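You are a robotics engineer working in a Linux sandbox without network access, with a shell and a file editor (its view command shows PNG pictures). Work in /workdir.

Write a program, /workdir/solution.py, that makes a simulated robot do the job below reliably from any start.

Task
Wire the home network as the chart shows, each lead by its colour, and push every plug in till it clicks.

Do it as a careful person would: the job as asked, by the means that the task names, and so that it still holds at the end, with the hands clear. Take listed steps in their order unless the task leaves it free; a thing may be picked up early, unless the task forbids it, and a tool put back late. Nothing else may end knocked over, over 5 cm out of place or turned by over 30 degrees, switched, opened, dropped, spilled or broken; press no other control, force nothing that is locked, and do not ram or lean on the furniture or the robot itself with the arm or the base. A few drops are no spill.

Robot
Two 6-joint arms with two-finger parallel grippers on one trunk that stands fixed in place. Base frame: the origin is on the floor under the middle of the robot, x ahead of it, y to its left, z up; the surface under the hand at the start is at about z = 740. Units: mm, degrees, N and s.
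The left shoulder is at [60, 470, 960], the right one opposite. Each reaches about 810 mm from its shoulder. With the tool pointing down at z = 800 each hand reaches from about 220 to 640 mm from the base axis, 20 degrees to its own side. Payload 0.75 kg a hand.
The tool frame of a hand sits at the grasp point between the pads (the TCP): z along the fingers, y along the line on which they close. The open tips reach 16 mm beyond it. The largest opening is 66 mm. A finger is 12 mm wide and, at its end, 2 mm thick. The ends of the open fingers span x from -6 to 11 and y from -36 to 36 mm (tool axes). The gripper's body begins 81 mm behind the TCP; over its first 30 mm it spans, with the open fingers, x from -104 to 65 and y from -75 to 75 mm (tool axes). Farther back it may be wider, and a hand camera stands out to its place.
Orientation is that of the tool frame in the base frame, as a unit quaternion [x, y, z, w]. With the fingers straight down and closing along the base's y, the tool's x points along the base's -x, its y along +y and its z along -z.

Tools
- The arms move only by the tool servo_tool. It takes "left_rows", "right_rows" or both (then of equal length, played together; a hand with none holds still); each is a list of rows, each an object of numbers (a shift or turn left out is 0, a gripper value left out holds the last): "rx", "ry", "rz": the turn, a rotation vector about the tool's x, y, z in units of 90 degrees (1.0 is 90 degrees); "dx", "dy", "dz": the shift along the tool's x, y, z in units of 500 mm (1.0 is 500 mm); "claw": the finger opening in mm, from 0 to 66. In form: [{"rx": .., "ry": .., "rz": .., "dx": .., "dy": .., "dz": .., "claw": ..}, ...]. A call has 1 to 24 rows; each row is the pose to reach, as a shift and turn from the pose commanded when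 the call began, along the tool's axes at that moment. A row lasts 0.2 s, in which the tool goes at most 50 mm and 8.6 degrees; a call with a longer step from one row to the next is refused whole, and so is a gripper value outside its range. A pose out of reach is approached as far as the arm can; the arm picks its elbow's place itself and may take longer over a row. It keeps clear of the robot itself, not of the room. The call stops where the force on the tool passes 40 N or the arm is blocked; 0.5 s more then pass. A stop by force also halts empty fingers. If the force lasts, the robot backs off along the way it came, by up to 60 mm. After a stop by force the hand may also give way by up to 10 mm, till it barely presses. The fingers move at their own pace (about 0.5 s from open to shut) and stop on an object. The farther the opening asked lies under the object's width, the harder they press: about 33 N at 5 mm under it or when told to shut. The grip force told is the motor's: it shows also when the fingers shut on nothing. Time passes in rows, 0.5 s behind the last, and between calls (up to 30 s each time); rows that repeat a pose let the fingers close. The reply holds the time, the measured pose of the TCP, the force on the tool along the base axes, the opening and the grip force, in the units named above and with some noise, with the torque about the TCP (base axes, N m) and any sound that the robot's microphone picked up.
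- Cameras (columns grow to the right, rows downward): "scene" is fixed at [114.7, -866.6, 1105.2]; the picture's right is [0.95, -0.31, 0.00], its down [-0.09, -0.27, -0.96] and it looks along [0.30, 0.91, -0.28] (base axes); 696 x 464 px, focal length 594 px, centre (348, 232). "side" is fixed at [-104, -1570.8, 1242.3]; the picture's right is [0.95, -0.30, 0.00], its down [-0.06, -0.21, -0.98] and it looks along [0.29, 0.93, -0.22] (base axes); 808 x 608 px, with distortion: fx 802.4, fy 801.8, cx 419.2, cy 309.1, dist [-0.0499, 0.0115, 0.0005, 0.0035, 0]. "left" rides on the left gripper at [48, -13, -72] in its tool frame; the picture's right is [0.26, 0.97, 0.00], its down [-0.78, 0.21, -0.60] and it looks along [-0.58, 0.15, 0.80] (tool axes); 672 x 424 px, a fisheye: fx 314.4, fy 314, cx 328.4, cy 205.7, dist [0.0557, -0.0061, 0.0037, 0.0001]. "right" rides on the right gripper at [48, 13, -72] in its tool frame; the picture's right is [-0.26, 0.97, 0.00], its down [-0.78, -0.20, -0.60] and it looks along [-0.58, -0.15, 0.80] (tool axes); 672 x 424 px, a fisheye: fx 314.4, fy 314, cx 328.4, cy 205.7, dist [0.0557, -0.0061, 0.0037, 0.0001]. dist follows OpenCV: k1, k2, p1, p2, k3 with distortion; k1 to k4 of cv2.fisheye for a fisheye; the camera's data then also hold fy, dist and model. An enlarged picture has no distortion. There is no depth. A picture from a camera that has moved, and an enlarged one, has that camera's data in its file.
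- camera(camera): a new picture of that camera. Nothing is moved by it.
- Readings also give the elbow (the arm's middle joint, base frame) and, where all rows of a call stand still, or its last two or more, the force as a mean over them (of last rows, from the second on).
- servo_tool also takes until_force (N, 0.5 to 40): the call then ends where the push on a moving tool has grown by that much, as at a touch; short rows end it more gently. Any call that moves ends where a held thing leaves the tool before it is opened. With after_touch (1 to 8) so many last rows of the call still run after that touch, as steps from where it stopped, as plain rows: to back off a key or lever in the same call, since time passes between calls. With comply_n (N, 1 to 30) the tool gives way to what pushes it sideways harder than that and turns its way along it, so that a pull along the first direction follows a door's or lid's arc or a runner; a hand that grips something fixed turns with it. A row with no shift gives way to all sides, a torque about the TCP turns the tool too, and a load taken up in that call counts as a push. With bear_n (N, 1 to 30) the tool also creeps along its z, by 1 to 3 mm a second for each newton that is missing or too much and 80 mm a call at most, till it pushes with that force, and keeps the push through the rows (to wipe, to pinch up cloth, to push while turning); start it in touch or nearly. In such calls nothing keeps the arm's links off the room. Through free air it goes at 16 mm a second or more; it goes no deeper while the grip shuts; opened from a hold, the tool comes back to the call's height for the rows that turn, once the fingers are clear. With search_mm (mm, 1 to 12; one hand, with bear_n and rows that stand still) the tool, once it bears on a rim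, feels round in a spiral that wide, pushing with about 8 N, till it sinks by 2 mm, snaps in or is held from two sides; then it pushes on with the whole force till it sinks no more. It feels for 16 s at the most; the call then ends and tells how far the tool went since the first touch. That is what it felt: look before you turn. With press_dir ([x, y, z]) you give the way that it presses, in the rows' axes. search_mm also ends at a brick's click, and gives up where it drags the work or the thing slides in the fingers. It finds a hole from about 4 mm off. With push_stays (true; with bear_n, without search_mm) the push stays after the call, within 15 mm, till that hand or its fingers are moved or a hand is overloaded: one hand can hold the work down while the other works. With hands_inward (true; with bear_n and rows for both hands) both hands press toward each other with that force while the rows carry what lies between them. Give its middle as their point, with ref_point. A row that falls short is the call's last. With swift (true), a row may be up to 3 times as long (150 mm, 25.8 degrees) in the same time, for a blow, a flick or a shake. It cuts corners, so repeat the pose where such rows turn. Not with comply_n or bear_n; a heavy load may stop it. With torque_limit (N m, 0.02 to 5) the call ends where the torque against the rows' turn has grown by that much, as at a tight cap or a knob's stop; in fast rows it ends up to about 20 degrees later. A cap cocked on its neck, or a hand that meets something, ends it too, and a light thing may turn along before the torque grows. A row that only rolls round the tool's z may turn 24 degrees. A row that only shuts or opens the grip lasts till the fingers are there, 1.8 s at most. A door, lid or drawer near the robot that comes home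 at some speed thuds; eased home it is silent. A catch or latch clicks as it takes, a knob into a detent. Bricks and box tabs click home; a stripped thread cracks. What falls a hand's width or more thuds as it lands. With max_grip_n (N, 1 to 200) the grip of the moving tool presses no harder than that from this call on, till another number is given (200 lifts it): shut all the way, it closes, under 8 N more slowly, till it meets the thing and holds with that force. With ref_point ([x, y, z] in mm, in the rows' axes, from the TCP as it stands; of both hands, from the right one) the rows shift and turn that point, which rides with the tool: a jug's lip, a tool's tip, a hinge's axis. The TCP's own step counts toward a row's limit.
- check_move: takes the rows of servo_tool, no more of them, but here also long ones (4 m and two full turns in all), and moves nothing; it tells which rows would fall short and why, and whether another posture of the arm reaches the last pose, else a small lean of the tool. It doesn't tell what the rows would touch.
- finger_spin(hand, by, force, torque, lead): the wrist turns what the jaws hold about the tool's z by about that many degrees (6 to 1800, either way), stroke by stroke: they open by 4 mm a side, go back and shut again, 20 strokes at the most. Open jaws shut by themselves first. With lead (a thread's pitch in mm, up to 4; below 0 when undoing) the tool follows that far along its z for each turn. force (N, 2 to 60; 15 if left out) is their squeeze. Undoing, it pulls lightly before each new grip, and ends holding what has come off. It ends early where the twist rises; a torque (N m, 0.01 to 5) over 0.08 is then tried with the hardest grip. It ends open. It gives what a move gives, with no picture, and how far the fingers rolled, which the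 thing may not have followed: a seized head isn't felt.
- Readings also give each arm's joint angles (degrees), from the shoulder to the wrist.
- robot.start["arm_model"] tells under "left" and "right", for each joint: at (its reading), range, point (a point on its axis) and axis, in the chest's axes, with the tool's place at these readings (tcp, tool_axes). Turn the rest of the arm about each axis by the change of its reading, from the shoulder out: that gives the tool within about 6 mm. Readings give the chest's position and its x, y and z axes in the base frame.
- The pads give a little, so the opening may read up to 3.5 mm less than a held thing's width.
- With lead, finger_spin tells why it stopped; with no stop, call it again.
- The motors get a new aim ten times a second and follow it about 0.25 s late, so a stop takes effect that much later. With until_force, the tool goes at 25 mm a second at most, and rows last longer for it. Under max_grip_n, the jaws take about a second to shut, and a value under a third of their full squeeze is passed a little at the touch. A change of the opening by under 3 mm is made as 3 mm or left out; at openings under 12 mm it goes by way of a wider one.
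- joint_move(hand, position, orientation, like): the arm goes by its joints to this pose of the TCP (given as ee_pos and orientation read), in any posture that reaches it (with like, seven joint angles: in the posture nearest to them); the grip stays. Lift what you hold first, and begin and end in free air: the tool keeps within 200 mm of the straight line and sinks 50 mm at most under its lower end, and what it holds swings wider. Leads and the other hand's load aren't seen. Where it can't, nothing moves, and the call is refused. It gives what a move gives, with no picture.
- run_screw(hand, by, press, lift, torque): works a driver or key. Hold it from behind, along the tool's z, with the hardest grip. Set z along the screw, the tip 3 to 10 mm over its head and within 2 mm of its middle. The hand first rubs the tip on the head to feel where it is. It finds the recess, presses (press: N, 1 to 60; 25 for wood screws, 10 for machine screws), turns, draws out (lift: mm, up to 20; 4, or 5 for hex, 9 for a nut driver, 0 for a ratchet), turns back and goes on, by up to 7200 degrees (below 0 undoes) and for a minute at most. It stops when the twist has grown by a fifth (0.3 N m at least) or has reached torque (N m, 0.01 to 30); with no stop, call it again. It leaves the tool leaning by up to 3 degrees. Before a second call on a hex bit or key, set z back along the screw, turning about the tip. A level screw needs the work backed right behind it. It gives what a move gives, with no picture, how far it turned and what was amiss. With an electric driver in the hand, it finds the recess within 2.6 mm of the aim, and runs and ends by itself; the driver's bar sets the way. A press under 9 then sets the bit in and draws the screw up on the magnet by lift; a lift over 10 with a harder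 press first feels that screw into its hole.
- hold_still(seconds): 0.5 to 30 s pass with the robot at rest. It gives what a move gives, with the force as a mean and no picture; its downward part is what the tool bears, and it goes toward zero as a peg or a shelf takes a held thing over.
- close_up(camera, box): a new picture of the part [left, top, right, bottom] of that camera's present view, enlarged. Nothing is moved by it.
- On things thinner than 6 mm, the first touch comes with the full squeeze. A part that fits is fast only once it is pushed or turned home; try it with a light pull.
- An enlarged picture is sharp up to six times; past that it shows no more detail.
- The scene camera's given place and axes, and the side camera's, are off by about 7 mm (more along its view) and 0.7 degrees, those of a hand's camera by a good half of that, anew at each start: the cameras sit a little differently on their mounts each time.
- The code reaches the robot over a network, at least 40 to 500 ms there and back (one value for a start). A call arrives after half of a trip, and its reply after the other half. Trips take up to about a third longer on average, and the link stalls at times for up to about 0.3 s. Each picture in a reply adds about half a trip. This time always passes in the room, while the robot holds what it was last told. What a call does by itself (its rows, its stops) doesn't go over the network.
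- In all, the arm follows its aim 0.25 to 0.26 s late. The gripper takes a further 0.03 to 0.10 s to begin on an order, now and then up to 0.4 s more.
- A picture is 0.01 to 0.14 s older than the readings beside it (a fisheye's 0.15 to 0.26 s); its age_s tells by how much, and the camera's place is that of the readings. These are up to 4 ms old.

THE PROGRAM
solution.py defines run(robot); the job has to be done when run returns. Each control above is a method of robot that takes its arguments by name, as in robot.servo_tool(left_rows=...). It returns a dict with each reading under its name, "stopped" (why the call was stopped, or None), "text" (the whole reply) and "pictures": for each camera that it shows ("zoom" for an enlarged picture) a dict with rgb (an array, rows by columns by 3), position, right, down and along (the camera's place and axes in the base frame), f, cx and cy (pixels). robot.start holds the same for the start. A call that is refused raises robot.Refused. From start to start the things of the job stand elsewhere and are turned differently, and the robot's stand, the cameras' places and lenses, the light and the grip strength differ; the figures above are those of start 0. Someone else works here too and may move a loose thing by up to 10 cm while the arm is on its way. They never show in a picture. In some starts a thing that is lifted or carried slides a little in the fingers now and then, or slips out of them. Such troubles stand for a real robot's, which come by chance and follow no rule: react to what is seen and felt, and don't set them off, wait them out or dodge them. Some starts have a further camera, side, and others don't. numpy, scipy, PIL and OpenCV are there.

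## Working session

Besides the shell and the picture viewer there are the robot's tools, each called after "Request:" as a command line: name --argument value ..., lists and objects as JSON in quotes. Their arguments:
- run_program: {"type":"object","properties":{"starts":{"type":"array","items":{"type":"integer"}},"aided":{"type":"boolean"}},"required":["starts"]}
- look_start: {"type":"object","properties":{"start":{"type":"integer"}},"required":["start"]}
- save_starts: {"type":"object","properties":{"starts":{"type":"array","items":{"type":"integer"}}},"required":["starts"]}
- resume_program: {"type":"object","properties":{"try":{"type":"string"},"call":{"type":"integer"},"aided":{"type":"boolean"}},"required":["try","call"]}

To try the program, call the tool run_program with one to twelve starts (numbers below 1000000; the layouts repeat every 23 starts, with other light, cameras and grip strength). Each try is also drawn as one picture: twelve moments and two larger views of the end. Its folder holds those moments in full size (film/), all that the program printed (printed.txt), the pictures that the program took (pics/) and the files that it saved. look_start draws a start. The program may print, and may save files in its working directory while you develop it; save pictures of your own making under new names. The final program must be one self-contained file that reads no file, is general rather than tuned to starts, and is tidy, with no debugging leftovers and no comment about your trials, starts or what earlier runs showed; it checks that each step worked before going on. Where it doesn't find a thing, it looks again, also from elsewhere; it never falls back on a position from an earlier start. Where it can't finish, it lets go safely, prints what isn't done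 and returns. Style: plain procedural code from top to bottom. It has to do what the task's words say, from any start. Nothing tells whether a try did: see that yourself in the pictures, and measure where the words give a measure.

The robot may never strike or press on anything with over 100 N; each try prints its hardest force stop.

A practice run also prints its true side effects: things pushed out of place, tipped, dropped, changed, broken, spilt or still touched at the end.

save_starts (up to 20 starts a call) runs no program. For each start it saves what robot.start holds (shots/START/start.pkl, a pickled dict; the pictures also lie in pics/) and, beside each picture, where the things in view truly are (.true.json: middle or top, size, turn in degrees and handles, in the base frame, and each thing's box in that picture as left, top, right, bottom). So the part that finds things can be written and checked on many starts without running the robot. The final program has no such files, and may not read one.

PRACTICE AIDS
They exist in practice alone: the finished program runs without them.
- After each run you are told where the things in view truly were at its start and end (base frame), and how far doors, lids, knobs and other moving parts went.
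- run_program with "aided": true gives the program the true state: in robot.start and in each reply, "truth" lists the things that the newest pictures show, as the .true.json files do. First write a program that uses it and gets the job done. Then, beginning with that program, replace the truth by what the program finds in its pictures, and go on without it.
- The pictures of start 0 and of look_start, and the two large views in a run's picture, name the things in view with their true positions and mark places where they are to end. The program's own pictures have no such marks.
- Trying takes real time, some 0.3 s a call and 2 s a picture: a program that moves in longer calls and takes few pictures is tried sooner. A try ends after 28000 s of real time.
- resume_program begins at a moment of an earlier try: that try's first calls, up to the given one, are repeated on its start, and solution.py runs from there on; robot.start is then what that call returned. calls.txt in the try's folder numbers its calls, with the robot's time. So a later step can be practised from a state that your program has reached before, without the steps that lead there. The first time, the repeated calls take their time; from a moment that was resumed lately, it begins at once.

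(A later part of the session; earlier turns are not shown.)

```bash
cd /workdir && cat src/c_row.py src/d_colour.py
```

```text
# The row of devices. Its frame is the frame of the whole job: x = 0 on the fronts, y = 0 in the middle of the
# router, z = 0 on the table.
SOCKET_NAMES = ["modem LINE", "modem LAN", "router WAN", "router 1", "router 2", "router 3",
                "backup drive", "phone adapter", "doorbell hub"]
SOCKET_Z = 33.0
SOCKETS = np.array([[0, y, SOCKET_Z] for y in (240, 180, 75, 25, -25, -75, -180, -285, -385)])
ON_DARK_CASE = np.array([0, 0, 1, 1, 1, 1, 1, 0, 0], bool)
CASES = [(325, 395, 56), (145, 275, 61.6), (-110, 110, 61.6), (-222.5, -137.5, 76.7), (-325, -245, 61.6),
         (-425, -345, 61.6)]
CASE_FRONT, CASE_BACK, CASE_BOTTOM, CASE_ROUNDING = 0.5, 85.0, 12.4, 3.2


def socket_marks(pic, pose, mask):
    """Dark holes in lighter frames, seen on the plane of the fronts."""
    y, z = np.arange(620, -620, -1.0), np.arange(150, -80, -1.0)
    uv = project(pic, pose, np.stack(np.broadcast_arrays(0.0, y[None], z[:, None]), -1))
    grey = cv2.cvtColor(pic["rgb"], cv2.COLOR_RGB2GRAY).astype(np.float32)
    img = np.log(sample(grey, uv) + 25)
    seen = sample((~mask).astype(np.uint8), uv, cv2.INTER_NEAREST, 0)

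    def mean(w, h, right=0, down=0):
        return np.roll(cv2.blur(img, (w, h)), (-down, -right), (0, 1))

    frame = np.array([mean(3, 9, -9), mean(3, 9, 9), mean(13, 3, 0, -7), mean(13, 3, 0, 7)])
    collar = np.array([mean(5, 9, -7), mean(5, 9, 7), mean(9, 3, 0, -6), mean(9, 3, 0, 6)])
    score = np.maximum(frame.min(0) - mean(9, 5) - 0.5 * np.ptp(frame, axis=0),
                       collar.min(0) - mean(3, 3) - np.ptp(collar, axis=0))
    score *= cv2.erode(seen, np.ones((15, 19), np.uint8), borderValue=0)
    i, j = np.nonzero((score == cv2.dilate(score, np.ones((15, 15), np.uint8))) & (score > 0.12))
    best = np.argsort(-score[i, j])[:14]
    i, j = i[best], j[best]
    dark = np.minimum(mean(3, 9, -15), mean(3, 9, 15))[i, j] - frame.mean(0)[i, j] < -0.15
    return np.c_[y[j], z[i]], uv[i, j], score[i, j], dark


def match_sockets(pic, pose, mask, doubt):
    """The few camera poses that best explain the socket marks."""
    yz, uv, score, dark = socket_marks(pic, pose, mask)
    fits = dark[:, None] == ON_DARK_CASE[None]

    def expected(x):
        return project(pic, shifted(pose, x), SOCKETS)

    matches = []
    for mark, socket in zip(*np.nonzero(fits)):
        if abs(yz[mark, 0] - SOCKETS[socket, 1]) > 3 * doubt[1] + 70 or abs(yz[mark, 1] - SOCKET_Z) > 85:
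            continue
        marks, sockets, x = [mark], [socket], np.zeros(6)
        x[1] = SOCKETS[socket, 1] - yz[mark, 0]

        def miss(x):
            return np.r_[(expected(x)[sockets] - uv[marks]).ravel() / 1.5, x / doubt]

        while True:
            x = least_squares(miss, x, 3)
            u, J = jacobian(expected, x)
            known = np.diag(doubt ** -2) + np.einsum("kia,kib->ab", J[sockets], J[sockets]) / 1.5 ** 2
            spread = J @ np.linalg.inv(known) @ J.transpose(0, 2, 1) + 4 * np.eye(2)
            d = uv[:, None] - u[None]
            far = np.einsum("aki,kij,akj->ak", d, np.linalg.inv(spread), d)
            far[~fits] = far[marks] = far[:, sockets] = 99
            if far.min() > 9:
                break
            a, k = np.unravel_index(far.argmin(), far.shape)
            marks.append(a)
            sockets.append(k)
        total = (20 * np.minimum(score[marks], 0.5) + 4).sum() - (miss(x) ** 2).sum()
        matches.append((total, x))
    best = []
    for total, x in sorted(matches, key=lambda m: -m[0]):
        if total > 0 and len(best) < 3 and all(np.linalg.norm(x[:3] - other[:3]) > 8 for other in best):
            best.append(x)
    return [shifted(pose, x) for x in best]


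def row_edges(eye, filled):
    """Samples on the row's visible edges: place, direction, outward normal, polarity, weight, spread."""
    out = []

    def add(a, b, count, normal, polarity, weight, spread, rounding=0.0):
        P, t = np.linspace(a, b, count), unit(np.subtract(b, a))
        n = np.tile(normal, (count, 1))
        if rounding:
            n = unit(np.cross(t, P - eye))
            n *= np.sign(n @ normal)[:, None]
        out.append(np.c_[P + rounding * n, np.tile(t, (count, 1)), n, np.tile([polarity, weight, spread], (count, 1))])

    for k, (_, y, z) in enumerate(SOCKETS):
        rings = [(11.15, 9.15, -1, 1.0) if ON_DARK_CASE[k] else (11.15, 9.15, 1, 0.7)]
        if k > 0 and k not in filled:
            rings.append((6.5, 4.5, 1, 1.0))
        for w, h, polarity, weight in rings:
            for s in (-1, 1):
                if k not in filled or s > 0:
                    add((0, y - w + 2, z + s * h), (0, y + w - 2, z + s * h), 5, s * Z, polarity, weight, 0.3)
                if k not in filled:
                    add((0, y + s * w, z - h + 2), (0, y + s * w, z + h - 2), 4, s * Y, polarity, weight, 0.3)
    r, m = CASE_ROUNDING, 7
    front, back, bottom = CASE_FRONT + r, CASE_BACK - r, CASE_BOTTOM
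    for y0, y1, top in CASES:
        count = int((y1 - y0) / 13)
        add((front, y0 + m, bottom + r), (front, y1 - m, bottom + r), count, -X - Z, 0, 0.3, 0.5, r)
        if eye[2] > top + 8:
            add((back, y0 + m, top - r), (back, y1 - m, top - r), count, X + Z, 0, 0.6, 0.5, r)
        for y, s in ((y0 + r, -1), (y1 - r, 1)):
            beside = (eye[1] - y) * s
            if beside < -2:
                add((front, y, bottom + m), (front, y, top - m), 5, s * Y - X, 0, 0.6, 0.5, r)
                if eye[2] > top + 8:
                    add((m, y, top - r), (back - m, y, top - r), 6, s * Y + Z, 0, 0.6, 0.5, r)
            if beside > 28:
                add((back, y, bottom + m), (back, y, top - m), 4, s * Y + X, 0, 0.6, 0.5, r)
    E = np.vstack(out)
    d = E[:, :3] - eye
    for y0, y1, top in CASES:
        a, b = ([2, y0 + 2, 14] - eye) / d, ([CASE_BACK - 2, y1 - 2, top - 2] - eye) / d
        enter, leave = np.minimum(a, b).max(1), np.maximum(a, b).min(1)
        E[(enter < leave) & (enter < 0.97), 10] = 0
    E = E[E[:, 10] > 0]
    return E[:, :3], E[:, 3:6], E[:, 6:9], E[:, 9], E[:, 10], E[:, 11]


def in_view(mask, uv, border=4):
    h, w = mask.shape
    u, v = np.round(uv).astype(int).T
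    ok = (u > border) & (u < w - 1 - border) & (v > border) & (v < h - 1 - border)
    ok[ok] = ~mask[v[ok], u[ok]]
    return ok


def fit_row(shots, pose, prior, doubt, filled, reaches):
    """Refine a camera pose on the row's edges in its shots (picture, mask).

    Gives the pose, the number of edge samples that fit and their share.
    """
    hits, share = 0, 0.0
    for reach in reaches:
        P, T, N, polarity, weight, spread = row_edges(pose[1], filled)
        samples = []
        for pic, mask in shots:
            zoom = pic["f"] / 314
            uv = project(pic, pose, P)
            t = unit(project(pic, pose, P + 0.2 * T) - uv)
            n = np.c_[t[:, 1], -t[:, 0]]
            scale = ((project(pic, pose, P + 0.2 * N) - uv) * n).sum(1) / 0.2
            n *= np.sign(scale)[:, None]
            ok = in_view(mask, uv) & ((P - pose[1]) @ pose[0][:, 2] > 10) & ((abs(scale) > 0.6) | (polarity == 0))
            if ok.sum() < 4:
                continue
            offset, strength = find_edges(pic["rgb"].astype(np.float32), uv[ok], n[ok], polarity[ok],
                                          reach * zoom, 0.8 * zoom ** 0.5)
            near = np.clip(200 / np.linalg.norm(P[ok] - pose[1], axis=1), 0, 1)
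            trust = weight[ok] * near * np.clip(strength / 6, 0, 1) * (strength > 2)
            samples.append((pic, P[ok], n[ok], uv[ok] + n[ok] * offset[:, None], trust, spread[ok] * zoom ** 0.6))
        if sum(len(s[1]) for s in samples) < 12:
            return pose, 0, 0.0
        trust = np.concatenate([s[4] for s in samples])

        def miss(x):
            return np.concatenate([((project(pic, shifted(pose, x), Q) - found) * n).sum(1) / width
                                   for pic, Q, n, found, _, width in samples]) / max(1, reach / 2)

        def stray(x):
            R, p = shifted(pose, x)
            return np.r_[p - prior[1], angles(R @ prior[0].T)] / doubt

        x = np.zeros(6)
        for _ in range(3):
            w = 0.5 * trust / np.sqrt(1 + miss(x) ** 2)
            x = least_squares(lambda x: np.r_[miss(x) * w, stray(x)], x, 1)
        good = (abs(miss(x)) < 2.2) & (trust > 0)
        hits, share = int(good.sum()), float(good.mean())
        pose = shifted(pose, x)
    return pose, hits, share


def locate(shots, prior, doubt, filled):
    """The camera's pose in the row's frame: the best of the guesses, each refined on the edges."""
    guesses = [prior] + match_sockets(shots[0][0], prior, shots[0][1], doubt)
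    guesses += [(prior[0], prior[1] + reach * side * np.array(way)) for reach in (4, 8) for side in (1, -1)
                for way in ((1, 1, 0), (1, -1, 0), (0, 0, 1), (1, 0, 0), (0, 1, 0))]
    fits = [fit_row(shots[:1], guess, prior, doubt, filled, (8, 5, 3, 2)) for guess in guesses]
    best = max(fits, key=lambda fit: fit[1] * fit[2])
    return fit_row(shots, best[0], prior, doubt, filled, (2, 1.5))


COLOURS = ["white", "yellow", "blue", "green", "red"]


def lead_strengths(rgb, table):
    """For each lead colour a picture that is near 0 on the table and near 1 on that lead; and the brightness."""
    img = rgb.astype(np.float32)
    wood = img[table & (img[..., 0] > img[..., 1]) & (img[..., 1] > 1.08 * img[..., 2])]
    if len(wood) < 500:
        wood = img[table] if table.any() else img.reshape(-1, 3)
    wood = np.median(wood[wood[:, 1] >= np.median(wood[:, 1])], axis=0) + 1
    r, g, b = np.moveaxis(img / wood, 2, 0)
    headroom = float(np.clip((255 / wood[2] - 1) / 0.9, 0.22, 1))
    gain = 1 / max(headroom, 0.6)
    lead = {"white": np.minimum(b - r, 2.5 * (r - 0.42 * b)) / (0.55 * headroom),
            "yellow": (np.minimum(r, g) - b) * gain / 0.8,
            "blue": np.minimum(b - 1.6 * r, 1.6 * (b - g)) * gain / 1.1 + 0.15,
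            "green": np.minimum(g - r, 2.0 * (g - b)) * gain / 0.65,
            "red": (r - np.maximum(g, b)) * gain / 0.7}
    return lead, np.maximum(np.maximum(r, g), b)
```

```bash
cd /workdir && cat src/e_plug.py
```

```text
# A plug in its own frame: x toward the nose, z up.
BODY_BACK, BODY_FRONT, BODY_HALF, BODY_ROUNDING = -14.0, 12.0, 7.5, 2.0
BOOT_END, BOOT_RADII = -24.0, (4.75, 3.0)
NOSE_TIP = 24.0
NOSE_TIPS = {colour: NOSE_TIP - 3 * (colour == "white") for colour in COLOURS}


def plug_outline(eye):
    """Samples on the outline of body and boot as seen from eye: place, direction and outward normal."""
    r = BODY_ROUNDING
    half = np.array([(BODY_FRONT - BODY_BACK) / 2, BODY_HALF, BODY_HALF]) - r
    middle = X * (BODY_FRONT + BODY_BACK) / 2
    out = []
    for t, a, b in ((X, Y, Z), (Y, Z, X), (Z, X, Y)):
        length = half @ t - 0.5
        for u, v in ((a, b), (-a, b), (a, -b), (-a, -b)):
            centre = middle + half * (u + v)
            n = unit(np.cross(t, centre - eye))
            n *= np.sign(n @ (u + v))
            if min(n @ u, n @ v) > -0.03:
                s = np.linspace(-length, length, int(length) + 1)[:, None]
                out.append(np.c_[centre + r * n + s * t, np.tile(np.r_[t, n], (len(s), 1))])
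    slope = (BOOT_RADII[0] - BOOT_RADII[1]) / (BODY_BACK - BOOT_END)
    lean = slope * (eye[0] - BODY_BACK + BOOT_RADII[0] / slope) / np.hypot(eye[1], eye[2])
    if abs(lean) < 0.95:
        for side in (-1, 1):
            phi = np.arctan2(eye[2], eye[1]) + side * np.arccos(lean)
            n = np.array([0, np.cos(phi), np.sin(phi)])
            P = np.linspace(X * BODY_BACK + BOOT_RADII[0] * n, X * BOOT_END + BOOT_RADII[1] * n, 9)[1:-1]
            out.append(np.c_[P, np.tile(np.r_[unit(P[0] - P[-1]), unit(n - slope * X)], (len(P), 1))])
    E = np.vstack(out)
    E = E[~meets_plug(eye, E[:, :3] + 0.8 * E[:, 6:])]
    return E[:, :3], E[:, 3:6], E[:, 6:]


def meets_plug(eye, P):
    """Whether the sight lines from eye through the points P meet the body, the boot or the lead's first bit."""
    d = P - eye
    d[abs(d) < 1e-6] = 1e-6
    half = BODY_HALF - 0.4 * BODY_ROUNDING
    a, b = ([BODY_BACK + 0.5, -half, -half] - eye) / d, ([BODY_FRONT - 0.5, half, half] - eye) / d
    hit = np.minimum(a, b).max(1) < np.maximum(a, b).min(1)
    x = np.linspace(BODY_BACK, BOOT_END - 20, 32)
    radius = np.interp(x, [BOOT_END - 1, BOOT_END, BODY_BACK], [2.5, BOOT_RADII[1], BOOT_RADII[0]])
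    across = np.linalg.norm(np.cross((x[:, None] * X - eye)[None], unit(d)[:, None]), axis=2)
    return hit | (across < radius).any(1)


def fit_plug(views, colour, plug, prior, doubt, reaches):
    """Refine a plug's pose on its outline in the views. Gives the pose and the share of the outline that fits.

    The doubt about the prior is given along and about the prior's own axes, the reaches in mm.
    """
    share = 0.0
    for reach in reaches:
        samples = []
        for view in views:
            pic, camera = view["pic"], view["camera"]
            local = chain(inverse(plug), camera)
            P, T, N = plug_outline(local[1])
            uv = project(pic, local, P)
            t = unit(project(pic, local, P + 0.2 * T) - uv)
            n = np.c_[t[:, 1], -t[:, 0]]
            scale = ((project(pic, local, P + 0.2 * N) - uv) * n).sum(1) / 0.2
            n *= np.sign(scale)[:, None]
            scale = float(np.median(abs(scale)))
            ok = in_view(view["mask"], uv)
            if ok.sum() < 8:
                continue
            P, uv, n = P[ok], uv[ok], n[ok]
            blur = max(0.8, 0.25 * scale)
            offset, strength = find_edges(view["hue"][colour], uv, n, -1, max(reach * scale, 1.5), blur)
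            strength = np.clip((strength * np.hypot(blur, 1.2) - 0.04) / 0.08, 0, 1)
            samples.append((pic, camera, P, n, uv + n * offset[:, None], strength, scale))
        if not samples:
            return plug, 0.0
        spread = np.concatenate([np.full(len(s[2]), max(reach / 5, 0.15, 0.3 / s[6])) for s in samples])
        strength = np.concatenate([s[5] for s in samples])
        leeway = np.concatenate([np.full(len(s[2]), 0.3 + 0.9 / s[6]) for s in samples])

        def miss(x):
            back = inverse(shifted(plug, x))
            return np.concatenate([((project(pic, chain(back, camera), P) - found) * n).sum(1) / scale
                                   for pic, camera, P, n, found, _, scale in samples]) / spread

        def stray(x):
            R, p = chain(inverse(prior), shifted(plug, x))
            return np.r_[p, angles(R)] / doubt

        x = np.zeros(6)
        for _ in range(3):
            w = 0.5 * strength / np.sqrt(1 + miss(x) ** 2)
            x = least_squares(lambda x: np.r_[miss(x) * w, stray(x)], x, 1)
        share = float((strength * (abs(miss(x)) * spread < leeway)).mean())
        plug = shifted(plug, x)
    return plug, share


def plug_score(view, colour, plug, shifts):
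    """How well the plug, moved by each of the shifts, explains the lead's colour in the view."""
    R, p = plug
    P, _, N = plug_outline(R.T @ (view["camera"][1] - p))
    boot = np.linspace(X * (BODY_BACK - 4), X * (BOOT_END - 8), 6)
    nose = np.array([[x, y, 4.0] for x in (NOSE_TIP - 2, NOSE_TIP + 3) for y in (-3, 0, 3)])
    points = np.vstack([P - 1.6 * N, P + 1.6 * N, boot, nose]) @ R.T + p
    uv = project(view["pic"], view["camera"], points[None] + shifts[:, None])
    value = sample(view["presence"][colour], uv, outside=0.4)
    k = len(P)
    return (value[:, :k].mean(1) - value[:, k:2 * k].mean(1)
            + 0.25 * (value[:, 2 * k:-len(nose)].mean(1) - value[:, -len(nose):].mean(1)))


def make_view(pic, camera, mask, table):
    """A picture with its camera's pose and the lead colours found in it."""
    lead, brightness = lead_strengths(pic["rgb"], table & ~mask)
    zoom = pic["f"] / 314
    soft = {c: cv2.GaussianBlur(lead[c], (0, 0), 0.7 * zoom ** 0.5) for c in COLOURS}
    coloured = {c: soft[c] > 0.35 for c in COLOURS[1:]}
    soft["white"][grow(coloured["blue"] | coloured["green"], 2 * zoom ** 0.5)] = 0
    presence = {}
    for c in COLOURS:
        unknown = mask | np.any([m for k, m in coloured.items() if k != c], axis=0)
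        presence[c] = np.where(unknown, np.float32(0.4), np.clip((soft[c] - 0.15) / 0.5, 0, 1))
    hue = {c: lead[c] * (2.0 if c in ("white", "blue") else 1.3) / (brightness + 0.15) for c in COLOURS}
    return {"pic": pic, "camera": camera, "mask": mask, "hue": hue, "soft": soft, "presence": presence}


def table_pixels(pic, camera, depth=235):
    """The pixels that look onto the table in front of the row, up to a depth from it."""
    h, w = pic["rgb"].shape[:2]
    d = rays(pic, np.stack(np.meshgrid(np.arange(0, w, 4.0), np.arange(0, h, 4.0)), -1)) @ camera[0].T
    P = camera[1] - d * (camera[1][2] / np.minimum(d[..., 2:], -1e-3))
    on = (P[..., 0] > -depth) & (P[..., 0] < -15) & (abs(P[..., 1]) < 600)
    return cv2.resize(on.astype(np.uint8), (w, h), interpolation=cv2.INTER_NEAREST) > 0


def find_plugs(view, colour):
    """The plugs of a colour that lie on the table in this view, best first: pose and score."""
    pic, camera = view["pic"], view["camera"]
    x, y = np.arange(-330.0, -14.0), np.round(camera[1][1]) + np.arange(-400.0, 400.0)
    grid = np.stack(np.broadcast_arrays(x[:, None], y[None], BODY_HALF), -1)
    uv = project(pic, camera, grid)
    top = sample(np.where(view["mask"], 0, np.clip(view["soft"][colour], 0, 0.7) / 0.7), uv, outside=0)
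    top[np.linalg.norm(grid - camera[1], axis=2) > min(2.6 * camera[1][2], 420) + 40] = 0
    blob = cv2.GaussianBlur(top, (0, 0), 4.5)
    thick = blob - 0.7 * cv2.GaussianBlur(top, (0, 0), 14)
    i, j = np.nonzero((thick == cv2.dilate(thick, np.ones((13, 13), np.uint8))) & (blob > 0.45) & (thick > 0.25))
    shifts = np.array([[a, b, 0] for a in np.arange(-7.5, 8, 1.5) for b in np.arange(-7.5, 8, 1.5)])
    found = []
    for k in np.argsort(-thick[i, j])[:6]:
        best = (-1, None)
        for yaw in range(0, 360, 10):
            plug = (turn(Z * yaw), grid[i[k], j[k]])
            score = plug_score(view, colour, plug, shifts)
            if score.max() > best[0]:
                best = (score.max(), (plug[0], plug[1] + shifts[score.argmax()]))
        plug, share = fit_plug([view], colour, best[1], best[1], np.array([5, 5, 0.7, 2, 2, 15]), (2.5, 1.5, 1.0))
        found.append({"colour": colour, "pose": plug, "share": share,
                      "score": float(plug_score(view, colour, plug, np.zeros((1, 3)))[0])})
    found.sort(key=lambda f: -f["score"])
    return [f for k, f in enumerate(found)
            if all(np.linalg.norm(f["pose"][1] - g["pose"][1]) > 12 for g in found[:k])]


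def passes_under(lower, upper):
    """Given where two leads show in a picture: where the first goes out of sight under the other and comes out again."""
    count, label, stats, _ = cv2.connectedComponentsWithStats(lower.astype(np.uint8))
    label = np.where((stats[:, cv2.CC_STAT_AREA] > 25)[label], label, 0).astype(np.float32)
    cover = grow(upper, 2) & (label == 0)
    high, low = label, np.where(label > 0, label, count)
    for _ in range(13):
        high, low = np.where(cover, cv2.dilate(high, None), high), np.where(cover, cv2.erode(low, None), low)
    return cover & (high > low)


def lead_pixels(view):
    """For each colour, where its lead shows in front of the row. White lies apart from the rest and is left out."""
    free = table_pixels(view["pic"], view["camera"], 450) & ~view["mask"]
    shown = {colour: (view["soft"][colour] > 0.35) & (colour != "white") for colour in COLOURS}
    for colour in ("green", "red"):
        shown[colour] |= (view["soft"][colour] > 0.15) & (cv2.blur(view["hue"][colour], (3, 3)) > 0.6)
    return [shown[colour] & free for colour in COLOURS]


def layering(views):
    """over[a, b]: whether lead a is seen to lie on lead b."""
    votes = np.zeros((len(COLOURS), len(COLOURS)))
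    for shown in map(lead_pixels, views):
        votes += [[a is not b and passes_under(b, a).any() for b in shown] for a in shown]
    return (votes > 0) & (votes >= votes.T / 2)
```

```bash
cd /workdir && cat src/f_arm.py
```

```text
TABLE_HEIGHT = 740.0
CARRY_HEIGHT = 80.0
FREE_HEIGHT = 120.0


def note(hand, reply):
    name = hand["name"]
    hand["read"] = (Rotation.from_quat(reply[name + "_orientation"]).as_matrix(), np.array(reply[name + "_ee_pos"], float))
    hand["gap"] = reply[name + "_finger_gap"]
    hand["force"] = np.array(reply[name + "_force"], float)


def make_hand(robot, name):
    """What is known of one arm. Its readings give the tool's pose in the row's frame by a turn and a shift."""
    model = robot.start["arm_model"][name]
    chest = np.array(robot.start["chest position"], float)
    shoulder, elbow, wrist, tcp = (np.array(p, float) for p in (*(model["point"][k] for k in (1, 3, 5)), model["tcp"]))
    hand = {"robot": robot, "name": name, "side": 1 if name == "left" else -1, "shoulder": chest + shoulder,
            "links": np.linalg.norm([elbow - shoulder, wrist - elbow, tcp - wrist], axis=1),
            "turn": np.eye(3), "shift": np.array([-500.0, 0, -TABLE_HEIGHT]), "held": None}
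    note(hand, robot.start)
    pic = robot.start["pictures"][name]
    hand["mount"] = calibrate_mount(pic, chain(inverse(hand["read"]), given_pose(pic)), hand["gap"])
    return hand


def tool_pose(hand):
    return hand["turn"] @ hand["read"][0], hand["read"][1] + hand["shift"]


def lookout(hand, x, y, z, pitch, yaw=0):
    """A tool pose given in the base frame, y toward the hand's own side and yaw away from it, in the row's frame."""
    return hand["turn"] @ tool_axes(pitch, -yaw * hand["side"]), np.array([x, y * hand["side"], z]) + hand["shift"]


def strain(hand, pose):
    """How awkward a tool pose is for the arm; infinite where it is out of reach."""
    R, p = hand["turn"].T @ pose[0], pose[1] - hand["shift"]
    upper, fore, last = hand["links"]
    span = p - last * R[:, 2] - hand["shoulder"]
    length = np.linalg.norm(span)
    slack = upper + fore - length
    if slack < 14 or length < 150 or span[0] < 40:
        return np.inf
    side = unit(np.cross(Z, span))
    dip = np.degrees(np.arccos((fore ** 2 + length ** 2 - upper ** 2) / (2 * fore * length)))
    forearm = turn(side * dip) @ span / length
    M = np.c_[np.cross(side, forearm), side, forearm].T @ R
    roll, bend, spin = np.degrees([np.arctan2(M[1, 2], M[0, 2]), np.arccos(M[2, 2]), np.arctan2(M[2, 1], -M[2, 0])])
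    if abs(spin) > 163 or abs(roll) > 135 or bend > 115:
        return np.inf
    return (max(0, 55 - slack) / 25) ** 2 + (max(0, 24 - bend) / 12) ** 2 + (max(0, abs(roll) - 70) / 30) ** 2


def send(hand, rows, **options):
    reply = hand["robot"].servo_tool(**{hand["name"] + "_rows": rows}, **options)
    note(hand, reply)
    return reply


def follow(hand, ends, pace):
    """Move the tool in one call through the ends (shift and turn, in the row's axes). False where it was stopped."""
    R = tool_pose(hand)[0]
    rows, last = [], np.zeros(6)
    for end in ends:
        count = int(max(1, np.ceil(np.linalg.norm((end - last)[:3]) / pace), np.ceil(np.linalg.norm((end - last)[3:]) / 6)))
        for x in np.linspace(last, end, count + 1)[1:]:
            rows.append(dict(zip(("dx", "dy", "dz", "rx", "ry", "rz"), np.r_[x[:3] @ R / 500, x[3:] @ R / 90].tolist())))
        last = end
    return len(rows) < 24 and not send(hand, rows + rows[-1:])["stopped"]


def nudge(hand, shift, spin=(0, 0, 0), pace=30.0):
    """Shift and turn the tool, both given in the row's axes. False where it was stopped."""
    parts = int(max(np.linalg.norm(shift) / pace, np.linalg.norm(spin) / 6) / 22) + 1
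    return all(follow(hand, [np.r_[shift, spin] / parts], pace) for _ in range(parts))


def offset_to(hand, pose):
    R, p = tool_pose(hand)
    return pose[1] - p, angles(pose[0] @ R.T)


def go(hand, pose, within, tries=3, pace=30.0):
    """Bring the tool near a pose, making up for the joints' give. False where it was stopped."""
    for k in range(tries):
        shift, spin = offset_to(hand, pose)
        if np.linalg.norm(spin) < max(1.0, within / 3):
            if np.linalg.norm(shift) < within:
                break
            spin = spin * (k == 0)
        if not nudge(hand, shift, spin, pace):
            return False
    return True


def swing(hand, shift, spin, back):
    """A small move that arrives from the side back. The joints' friction then leaves the same lag each time."""
    pace = max(9.0, np.linalg.norm(shift + back) / 12)
    return follow(hand, [np.r_[shift + back, spin], np.r_[shift, spin]], pace)


def approach(hand, pose, back, within, tries=4):
    """Bring the tool exactly to a pose that is near, arriving from the side back. False where it was stopped."""
    for k in range(tries):
        shift, spin = offset_to(hand, pose)
        askew = k == 0 or np.linalg.norm(spin) > 1.3
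        if not askew and np.linalg.norm(shift) < within:
            break
        if not swing(hand, shift, spin * askew, back):
            return False
    return True


def travel(hand, pose, height, within=6.0, pace=40.0):
    """Go to a pose without sinking under height on the way there. False where it was stopped."""
    R, p = tool_pose(hand)
    if p[2] < height - 12 and not go(hand, (R, np.r_[p[:2], height]), 12, 2, min(pace, 20)):
        return False
    if pose[1][2] < height - 12 and not go(hand, (pose[0], np.r_[pose[1][:2], height]), 12, 2, pace):
        return False
    return go(hand, pose, within, 3, pace)


def unload(hand):
    """Take back the part of the command that only strains the arm against what the tool bears on."""
    for _ in range(4):
        arm = (hand["read"][1] - hand["shoulder"]) * [1, 1, 0]
        axes = np.array([unit(np.cross(Z, arm)), unit(arm), Z])
        force = axes @ hand["force"]
        if abs(force[0]) < 2.5 and np.linalg.norm(force) < 9:
            break
        nudge(hand, (force * [(arm @ arm) / 340 ** 2, 0.25, 0.15]) @ axes, pace=12)


def set_fingers(hand, opening):
    send(hand, [{"claw": float(opening)}] * 3)


def take_picture(hand, around=None, size=200):
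    """A picture of the hand's camera, or an enlarged one around a point of the row's frame."""
    if around is None:
        hand["lens"] = hand["robot"].camera(camera=hand["name"])["pictures"][hand["name"]]
        return hand["lens"]
    h, w = hand["lens"]["rgb"].shape[:2]
    uv = project(hand["lens"], chain(tool_pose(hand), hand["mount"]), around)
    left, top = np.clip(uv - size / 2, 0, [w - size, h - size]).astype(int).tolist()
    return hand["robot"].close_up(camera=hand["name"], box=[left, top, left + size, top + size])["pictures"]["zoom"]


def hand_view(hand, pic):
    camera = chain(tool_pose(hand), hand["mount"])
    mask = finger_mask(pic, hand["mount"], hand["gap"] + 1.2 * (hand["gap"] < 18), 1.5)
    return make_view(pic, camera, mask, table_pixels(pic, camera))


def row_mask(hand, pic):
    """What hides the row in a picture: the fingers, the held plug and whatever has a lead's colour."""
    mask = finger_mask(pic, hand["mount"], hand["gap"]).astype(np.uint8)
    rgb = cv2.blur(pic["rgb"], (3, 3)).astype(np.float32)
    mask |= (rgb.min(2) < 0.27 * rgb.max(2)) & (rgb.max(2) > 90)
    if hand["held"] is not None:
        R, p = chain(inverse(hand["mount"]), hand["held"])
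        for x0, x1, half in ((BODY_BACK, BODY_FRONT, BODY_HALF), (0, NOSE_TIP, 5), (-60, 0, 4.5)):
            corners = np.array([[x, y, z] for x in (x0, x1) for y in (-half, half) for z in (-half, half)])
            fill_hull(mask, pic, corners @ R.T + p)
    return grow(mask, 1.5 * pic["f"] / 314)


def look(hand, filled, doubt=(5, 5, 5, 1.5, 1.5, 1.5), around=None, size=200, least=30):
    """Take a picture, and an enlarged one if asked, and correct the tool's pose on the row where that is seen."""
    pics = [take_picture(hand)]
    if around is not None:
        pics.append(take_picture(hand, around, size))
    prior = chain(tool_pose(hand), hand["mount"])
    camera, hits, share = locate([(pic, row_mask(hand, pic)) for pic in pics], prior, np.array(doubt, float), filled)
    located = hits >= least and share > 0.6
    if located:
        R, p = chain(camera, inverse(hand["mount"]))
        hand["turn"], hand["shift"] = R @ hand["read"][0].T, p - hand["read"][1]
    return pics, located


def park(hand):
    """Open fingers, high up on the hand's own side."""
    travel(hand, lookout(hand, 290, 310, 1000, 0), FREE_HEIGHT, 15, 45)
    if hand["gap"] < 60:
        set_fingers(hand, 66)


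def find_row(hands):
    """Find where the row of devices stands, for each hand in turn."""
    doubt = (30, 90, 10, 3, 3, 3)
    for hand in hands:
        park(hand)
    for hand in hands:
        for place in ((340, 90, 900, 30), (320, 200, 920, 25), (300, 40, 950, 25), (360, 140, 860, 32)):
            travel(hand, lookout(hand, *place), FREE_HEIGHT, 12)
            located = look(hand, [], doubt, least=110)[1]
            if located:
                break
        park(hand)
        if not located:
            return False
        hands[-1]["shift"] = hand["shift"].copy()
        doubt = (12, 12, 10, 3, 3, 3)
    return True


def chart_order(pic, camera):
    """The colours of the eight coloured lead ends on the chart, from left to right; None where they don't show."""
    y, z = np.arange(480, -480, -1.5)[None], np.arange(250, 50, -2.0)[:, None]
    votes = {}
    for slope in (-0.08, 0, 0.08):
        plane = np.stack(np.broadcast_arrays(190 + 0.45 * z, y, z + slope * y), -1)
        img = cv2.blur(sample(pic["rgb"], project(pic, camera, plane), outside=0).astype(np.float32), (1, 3)) + 8
        paper = cv2.morphologyEx(img, cv2.MORPH_CLOSE, np.ones((1, 15), np.uint8))
        r, g, b = np.moveaxis(img / paper, 2, 0)
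        ink = np.array([np.minimum(r, g) - b, b - np.maximum(r, g), 1.5 * (g - np.maximum(r, b)), r - np.maximum(g, b)])
        strength = ink.max(0) * (paper.min(2) > 0.6 * paper.max(2))
        peaks = (strength > 0.16) & (strength == cv2.dilate(strength, np.ones((1, 11), np.uint8)))
        for line, ends in zip(ink.argmax(0), peaks):
            if np.bincount(line[ends], minlength=4).tolist() == [2] * 4:
                order = tuple(COLOURS[1 + k] for k in line[ends])
                votes[order] = votes.get(order, 0) + 1
    best = max(votes, key=votes.get, default=None)
    return best if best and votes[best] >= max(5, 0.8 * sum(votes.values())) else None


def read_chart(hands):
    """For each lead colour its sockets. The chart lists the sockets in the row's own order; white takes the first."""
    for place in ((400, 190, 1020, 58, 22), (440, 100, 1040, 50, 0), (430, 120, 980, 62, 10)):
        for hand in hands:
            travel(hand, lookout(hand, *place), FREE_HEIGHT, 15)
            pic = take_picture(hand)
            order = chart_order(pic, chain(tool_pose(hand), hand["mount"]))
            park(hand)
            if order:
                return {c: [k for k, end in enumerate(("white",) + order) if end == c] for c in COLOURS}
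    return None
```

```bash
cd /workdir && cat src/g_work.py
```

```text
PITCHES = (20, 25, 30, 35, 40)
BEST_GRIP = {"along": -3.0, "tip": 1.5, "opening": 30.0}


def heading(pose):
    return float(np.degrees(np.arctan2(pose[0][1, 0], pose[0][0, 0])))


def level(pose):
    return turn(Z * heading(pose)), np.r_[pose[1][:2], BODY_HALF]


def grip_pose(grip, pitch, backward=False):
    """The tool in the frame of a plug that it grips: the pads' middle at along, their lowest corner at tip."""
    s, c = np.sin(np.radians(pitch)), np.cos(np.radians(pitch))
    ahead = (11 * s - 3.9 * c) * (-1 if backward else 1)
    height = grip["tip"] - BODY_HALF + 16.2 * c + max(8.7 * s, -0.9 * s)
    return tool_axes(pitch, 180 * backward), np.array([grip["along"] - ahead, 0, height])


def hover_pose(tool):
    """Where the hand looks at a plug from before it goes down to this tool pose."""
    return tool[0], tool[1] + 55 * Z + 22 * unit(tool[0][:, 0] * [1, 1, 0])


def seated(socket):
    return np.eye(3), SOCKETS[socket] - BODY_FRONT * X


def crowding(views, plug, grip):
    """The share of the room that a grip needs which other leads and plugs take up."""
    inner = grip["opening"] / 2
    beside = [[x * (5.5 + 0.2 * (z - grip["tip"])), side * y, z - BODY_HALF]
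              for side in (-1, 1) for x in np.linspace(-1, 1, 5) for z in (grip["tip"] + 3, 12, 17)
              for y in np.linspace(BODY_HALF + 2.5, inner + 2 + 0.3 * z, 4)]
    above = [[x, y, BODY_HALF + 2] for x in np.linspace(-8, 8, 7) for y in (-5, 0, 5)]
    P = np.array(beside + above) + grip["along"] * X
    taken = np.full(len(P), np.inf)
    for view in views:
        local = chain(inverse(plug["pose"]), view["camera"])
        uv = project(view["pic"], local, P)
        others = np.max([sample(view["soft"][c], uv[None])[0] for c in COLOURS[1:] if c != plug["colour"]], axis=0)
        if plug["colour"] != "white":
            own = sample(view["soft"][plug["colour"]], uv[None])[0]
            inside = meets_plug(local[1], P - 2 * np.sign(P) * Y) | meets_plug(local[1], P)
            others = np.maximum(others, own * ~inside)
        seen = in_view(view["mask"], uv)
        taken[seen] = np.minimum(taken[seen], others[seen] > 0.35)
    return float(np.where(np.isinf(taken), 0.1, taken).mean())


def choose_grip(views, plug):
    """The grip that meets the least of other leads, and what it costs."""
    options = []
    for along, dislike in ((-3, 0), (-0.5, 0.2), (-6, 0.2), (-9, 0.8), (3, 1.4), (7, 1.6), (-14, 2.2), (13, 2.5), (-18, 3.5)):
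        for tip in (1.5, 5.5):
            for opening in (30.0, 22.0):
                grip = {"along": float(along), "tip": tip, "opening": opening}
                options.append((25 * crowding(views, plug, grip) + dislike + 0.5 * (tip > 2) + 0.2 * (opening < 25), grip))
    return min(options, key=lambda option: option[0])


def fit_loose(view, colour, pose):
    """A loose plug's pose in a close view. It may lie flat, or rolled or propped up by a cord."""
    best, share = fit_plug([view], colour, pose, level(pose), np.array([5, 5, 1.5, 5, 4, 8]), (2.0, 1.2, 0.7, 0.7))
    if share < 0.8:
        sight = unit(pose[1] - view["camera"][1])
        for roll, tilt, lift in ((0, 0, 4), (-22, 0, 2), (22, 0, 2), (-40, 0, 3), (40, 0, 3), (0, 15, 5), (0, -15, 5), (0, 0, 10)):
            start = level(pose)[0] @ turn([roll, tilt, 0]), level(pose)[1] + sight * lift / sight[2]
            other = fit_plug([view], colour, start, start, np.array([6, 6, 5, 15, 12, 12]), (3.0, 2.0, 1.2, 0.7, 0.7))
            if other[1] > share + 0.08 and other[0][1][2] > BODY_HALF - 2:
                best, share = other
    return best


def hover_over(hand, plug, pitch, backward, filled):
    """Look at a plug from just above it. Gives it as it is now seen, or None where it is no longer there."""
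    colour, pose = plug["colour"], plug["pose"]
    for attempt in range(2):
        hover = hover_pose(chain(level(pose), grip_pose(BEST_GRIP, pitch, backward)))
        if not np.isfinite(strain(hand, hover)) or not travel(hand, hover, FREE_HEIGHT, 7):
            return None
        wide, close = (hand_view(hand, pic) for pic in look(hand, filled, around=pose[1], size=150)[0])
        near = [f for view in (close, wide) for f in find_plugs(view, colour)
                if f["score"] > 0.45 and f["share"] > 0.25 and np.linalg.norm(f["pose"][1] - pose[1]) < 35]
        if not near:
            return None
        found = max(near, key=lambda f: f["score"] + f["share"] - np.linalg.norm(f["pose"][1] - pose[1]) / 40)["pose"]
        if attempt or np.linalg.norm(found[1] - pose[1]) < 12 and abs(heading(chain(inverse(pose), found))) < 15:
            return {"colour": colour, "pose": fit_loose(close, colour, found), "views": [wide]}
        pose = found


def close_on(hand, colour, pose, tool, opening):
    """Bring the open fingers down to a tool pose, with a last look at the plug on the way, and shut them on it."""
    R, p = tool
    if not np.isfinite(strain(hand, tool)):
        return False
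    set_fingers(hand, opening)
    if not approach(hand, (R, p + 22 * Z), 22 * Z, 1.5):
        return False
    close = hand_view(hand, take_picture(hand, pose[1], 180))
    again, share = fit_plug([close], colour, pose, pose, np.array([2.5, 2.5, 0.7, 3, 2, 3]), (3.0, 1.5, 0.7, 0.7))
    if share < 0.35:
        return False
    p = p + (again[1] - pose[1]) * [1, 1, 0]
    if not swing(hand, p + 1.5 * Z - tool_pose(hand)[1], np.zeros(3), 38 * Z):
        return False
    for _ in range(2):
        above = tool_pose(hand)[1][2] - p[2]
        if above > 1.0 and not nudge(hand, -min(above, 5) * Z):
            return False
    expected = chain(inverse(tool_pose(hand)), again)
    set_fingers(hand, 0)
    if not 4 < hand["gap"] < 16.5:
        set_fingers(hand, opening)
        return False
    hand["held"], hand["colour"] = square_in_fingers(expected), colour
    return True


def pick_up(hand, plug, pitch, backward, filled):
    """Grip a plug and lift it. The plug's pose in the tool frame is then in hand["held"]."""
    seen = hover_over(hand, plug, pitch, backward, filled)
    if seen is None:
        return False
    pose = seen["pose"]
    grip = choose_grip(seen["views"], seen)[1]
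    R, p = level(pose)
    tool = chain((R, p + max(pose[1][2] - BODY_HALF - 1, 0) * Z), grip_pose(grip, pitch, backward))
    if not close_on(hand, plug["colour"], pose, tool, grip["opening"]):
        return False
    out = R[:, 0] * (-25 if grip["along"] < -4 else 0)
    return follow(hand, [np.r_[out + 14 * Z, 0, 0, 0], np.r_[out + 36 * Z, 0, 0, 0]], 12)


def carries_cord(hand):
    """Whether another lead lies on the held plug, between the fingers."""
    pic = take_picture(hand, held_pose(hand)[1], 170)
    measure_held(hand, pic)
    view = hand_view(hand, pic)
    top = np.array([[x, y, BODY_HALF] for x in range(-13, 12, 2) for y in range(-5, 6, 2)], float)
    uv = project(pic, chain(inverse(hand["held"]), hand["mount"]), top)
    others = np.max([sample(view["soft"][c], uv[None])[0] for c in COLOURS[1:] if c != hand["colour"]], axis=0)
    return (others > 0.35).mean() > 0.12


def square_in_fingers(held):
    """The nearest pose with the plug midway between the pads and its sides flat on them."""
    x = unit(held[0][:, 0] * [1, 0, 1])
    y = Y * np.sign(held[0][1, 1])
    return np.c_[x, y, np.cross(x, y)], held[1] * [1, 0, 1]


def measure_held(hand, pic):
    """Fit the held plug in an enlarged picture, trying other poses where it has slipped. True where it was found."""
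    view, colour = dict(hand_view(hand, pic), camera=hand["mount"]), hand["colour"]
    prior = square_in_fingers(hand["held"])

    def fit(start, doubt, reaches, bonus):
        held, share = fit_plug([view], colour, start, start, np.array(doubt), reaches)
        return share + plug_score(view, colour, held, np.zeros((1, 3)))[0] + bonus, share, held

    fits = [fit(prior, [1.5, 0.3, 1.0, 1, 3, 1], (2.0, 1.0, 0.6, 0.6), 0.25)]
    if fits[0][1] < (0.55 if colour == "white" else 0.8):
        fits += [fit(chain(prior, (turn(Y * tilt), X * along)), [4.5, 0.3, 3, 1, 12, 1], (3.0, 2.0, 1.0, 0.6, 0.6), 0)
                 for tilt in (-35, -22, -10, 0, 10, 22) for along in (-4, 0, 4)]
    _, share, held = max(fits, key=lambda fit: fit[0])
    if share > 0.45:
        hand["held"] = held
    return share > 0.45


def held_pose(hand):
    return chain(tool_pose(hand), hand["held"])


def for_plug(hand, pose):
    """The tool pose that brings the held plug to a pose."""
    return chain(pose, inverse(hand["held"]))


def nose(hand):
    R, p = held_pose(hand)
    return p + NOSE_TIPS[hand["colour"]] * R[:, 0]


def fit_to_insert(hand, socket):
    """Whether the plug is held well enough, and so that the fingers stay clear of the device."""
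    R, p = tool = for_plug(hand, seated(socket))
    front = np.linspace([-0.9, 0, 16.2], [-29, 0, -60], 30) @ R.T + p
    top = next(top for y0, y1, top in CASES if y0 < SOCKETS[socket, 1] < y1)
    lowest = min(front[0, 2], (R @ [8.7, 0, 16.2] + p)[2])
    return (12.5 < hand["gap"] < 15.5 and front[front[:, 2] < top, 0].max() < -3.5 and front[0, 0] > -18
            and lowest < SOCKET_Z and np.isfinite(strain(hand, tool)))


def line_up(hand, socket):
    """Bring the nose just in front of the socket, each time from straight ahead of it."""
    for gap in (6.0, 3.0) + (2.5,) * 7:
        error = SOCKETS[socket] - gap * X - nose(hand)
        if gap < 3 and abs(error[0]) < 2 and np.linalg.norm(error[1:]) < 0.6:
            break
        if not swing(hand, error * [0.9, 0.7, 0.6], np.zeros(3), -28 * X):
            return False
    return True


def press(hand, force, **options):
    """Push the held plug toward the row with a force. True where it was heard to click."""
    way = (X @ tool_pose(hand)[0]).tolist()
    reply = send(hand, [{}] * 6, bear_n=force, press_dir=way, **options)
    return any(word in str(reply.get("heard", "")) for word in ("snap", "click"))


def push_home(hand, search):
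    """Push the lined-up plug in, step by step harder, till it clicks. Gives up while it stands on the rim."""
    if search and press(hand, 10, search_mm=3):
        return True
    for force in (8, 13, 18, 24, 30, 30):
        if press(hand, force, comply_n=3):
            return True
        if hand["gap"] < 10 or nose(hand)[0] < (1.5 if force < 13 else 3.2):
            return False
    return False


def insert(hand, socket, filled):
    """Carry the held plug to a socket and push it home. True once it has clicked."""
    def before(gap, above=0.0):
        return for_plug(hand, (np.eye(3), SOCKETS[socket] + [-NOSE_TIPS[hand["colour"]] - gap, 0, above]))

    if not travel(hand, before(45, 28), CARRY_HEIGHT, 8, 25):
        return False
    pics, located = look(hand, filled, around=held_pose(hand)[1], size=170)
    if not (measure_held(hand, pics[1]) and fit_to_insert(hand, socket)):
        return False
    for attempt in range(4):
        if not approach(hand, before(13 + 7 * (attempt % 2) * (not located)), -28 * X, 2.0):
            return False
        pics, located = look(hand, filled, (2, 2, 2, 0.6, 0.6, 0.6), (held_pose(hand)[1] + SOCKETS[socket]) / 2, 200)
        if not (measure_held(hand, pics[1]) and fit_to_insert(hand, socket)):
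            return False
        if attempt == 0 and not located:
            continue
        if np.linalg.norm(angles(held_pose(hand)[0])) > 2 and not approach(hand, before(13), -28 * X, 2.0):
            return False
        if not line_up(hand, socket):
            return False
        clicked = push_home(hand, attempt > 0)
        unload(hand)
        if clicked:
            return True
        if hand["gap"] < 10 or not nudge(hand, -X * (max(nose(hand)[0], 0) + 22), pace=6):
            return False
    return False


def let_go(hand, opening, back):
    """Open the fingers, draw them back a little and lift them clear."""
    set_fingers(hand, opening)
    hand["held"] = None
    follow(hand, [np.r_[back + 4 * Z, 0, 0, 0], np.r_[back + 60 * Z, 0, 0, 0]], 10)


def put_down(hand, spot, height):
    """Carry the held plug at a height to a pose on the table and leave it there. False where the way was barred."""
    R, p = for_plug(hand, spot)
    lowest = min((R @ [x, 0, 16.2])[2] for x in (-0.9, 8.7)) + p[2]
    p = p + Z * max(1.0, 2.0 - lowest)
    if not travel(hand, (R, p + 25 * Z), height, 6, 25):
        return False
    go(hand, (R, p), 2.0, 3, 10)
    let_go(hand, 28, np.zeros(3))
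    return True


def seat_pitch(hand, socket):
    return min(PITCHES, key=lambda pitch: socket_cost(hand, socket, pitch))


def view_seat(hand, socket, colour, filled):
    """Look at a socket from above. Gives the pose of the plug in it, or None where it holds none."""
    home = seated(socket)
    seen = []
    for back, aside, height in ((30, 0, 85), (45, 15, 85), (60, 30, 120)):
        place = home[1] + [-back, aside * hand["side"], height]
        travel(hand, (tool_axes(seat_pitch(hand, socket)), place), FREE_HEIGHT, 8)
        pics, located = look(hand, filled, around=home[1], size=150)
        view = hand_view(hand, pics[1])
        pose, share = max((fit_plug([view], colour, (home[0], home[1] - out * X), home, np.array([6, 1, 0.5, 2, 3, 2]),
                                    (4, 2, 1, 0.7, 0.7)) for out in (0, 6)), key=lambda fit: fit[1])
        if located and share > 0.6 and is_home(pose):
            return pose
        if share > 0.4:
            seen.append((located + share, pose))
    return max(seen, key=lambda fit: fit[0], default=(0, None))[1]


def is_home(pose):
    return pose[1][0] > -BODY_FRONT - 2.0


def push_again(hand, socket, colour, pose):
    """Grip a plug that stands a little out of its socket and push it home."""
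    if close_on(hand, colour, pose, chain((np.eye(3), pose[1]), grip_pose(BEST_GRIP, seat_pitch(hand, socket))), 26):
        for force in (10, 18, 24, 30):
            if press(hand, force, comply_n=3):
                break
        unload(hand)
    let_go(hand, 32, -18 * X)
```

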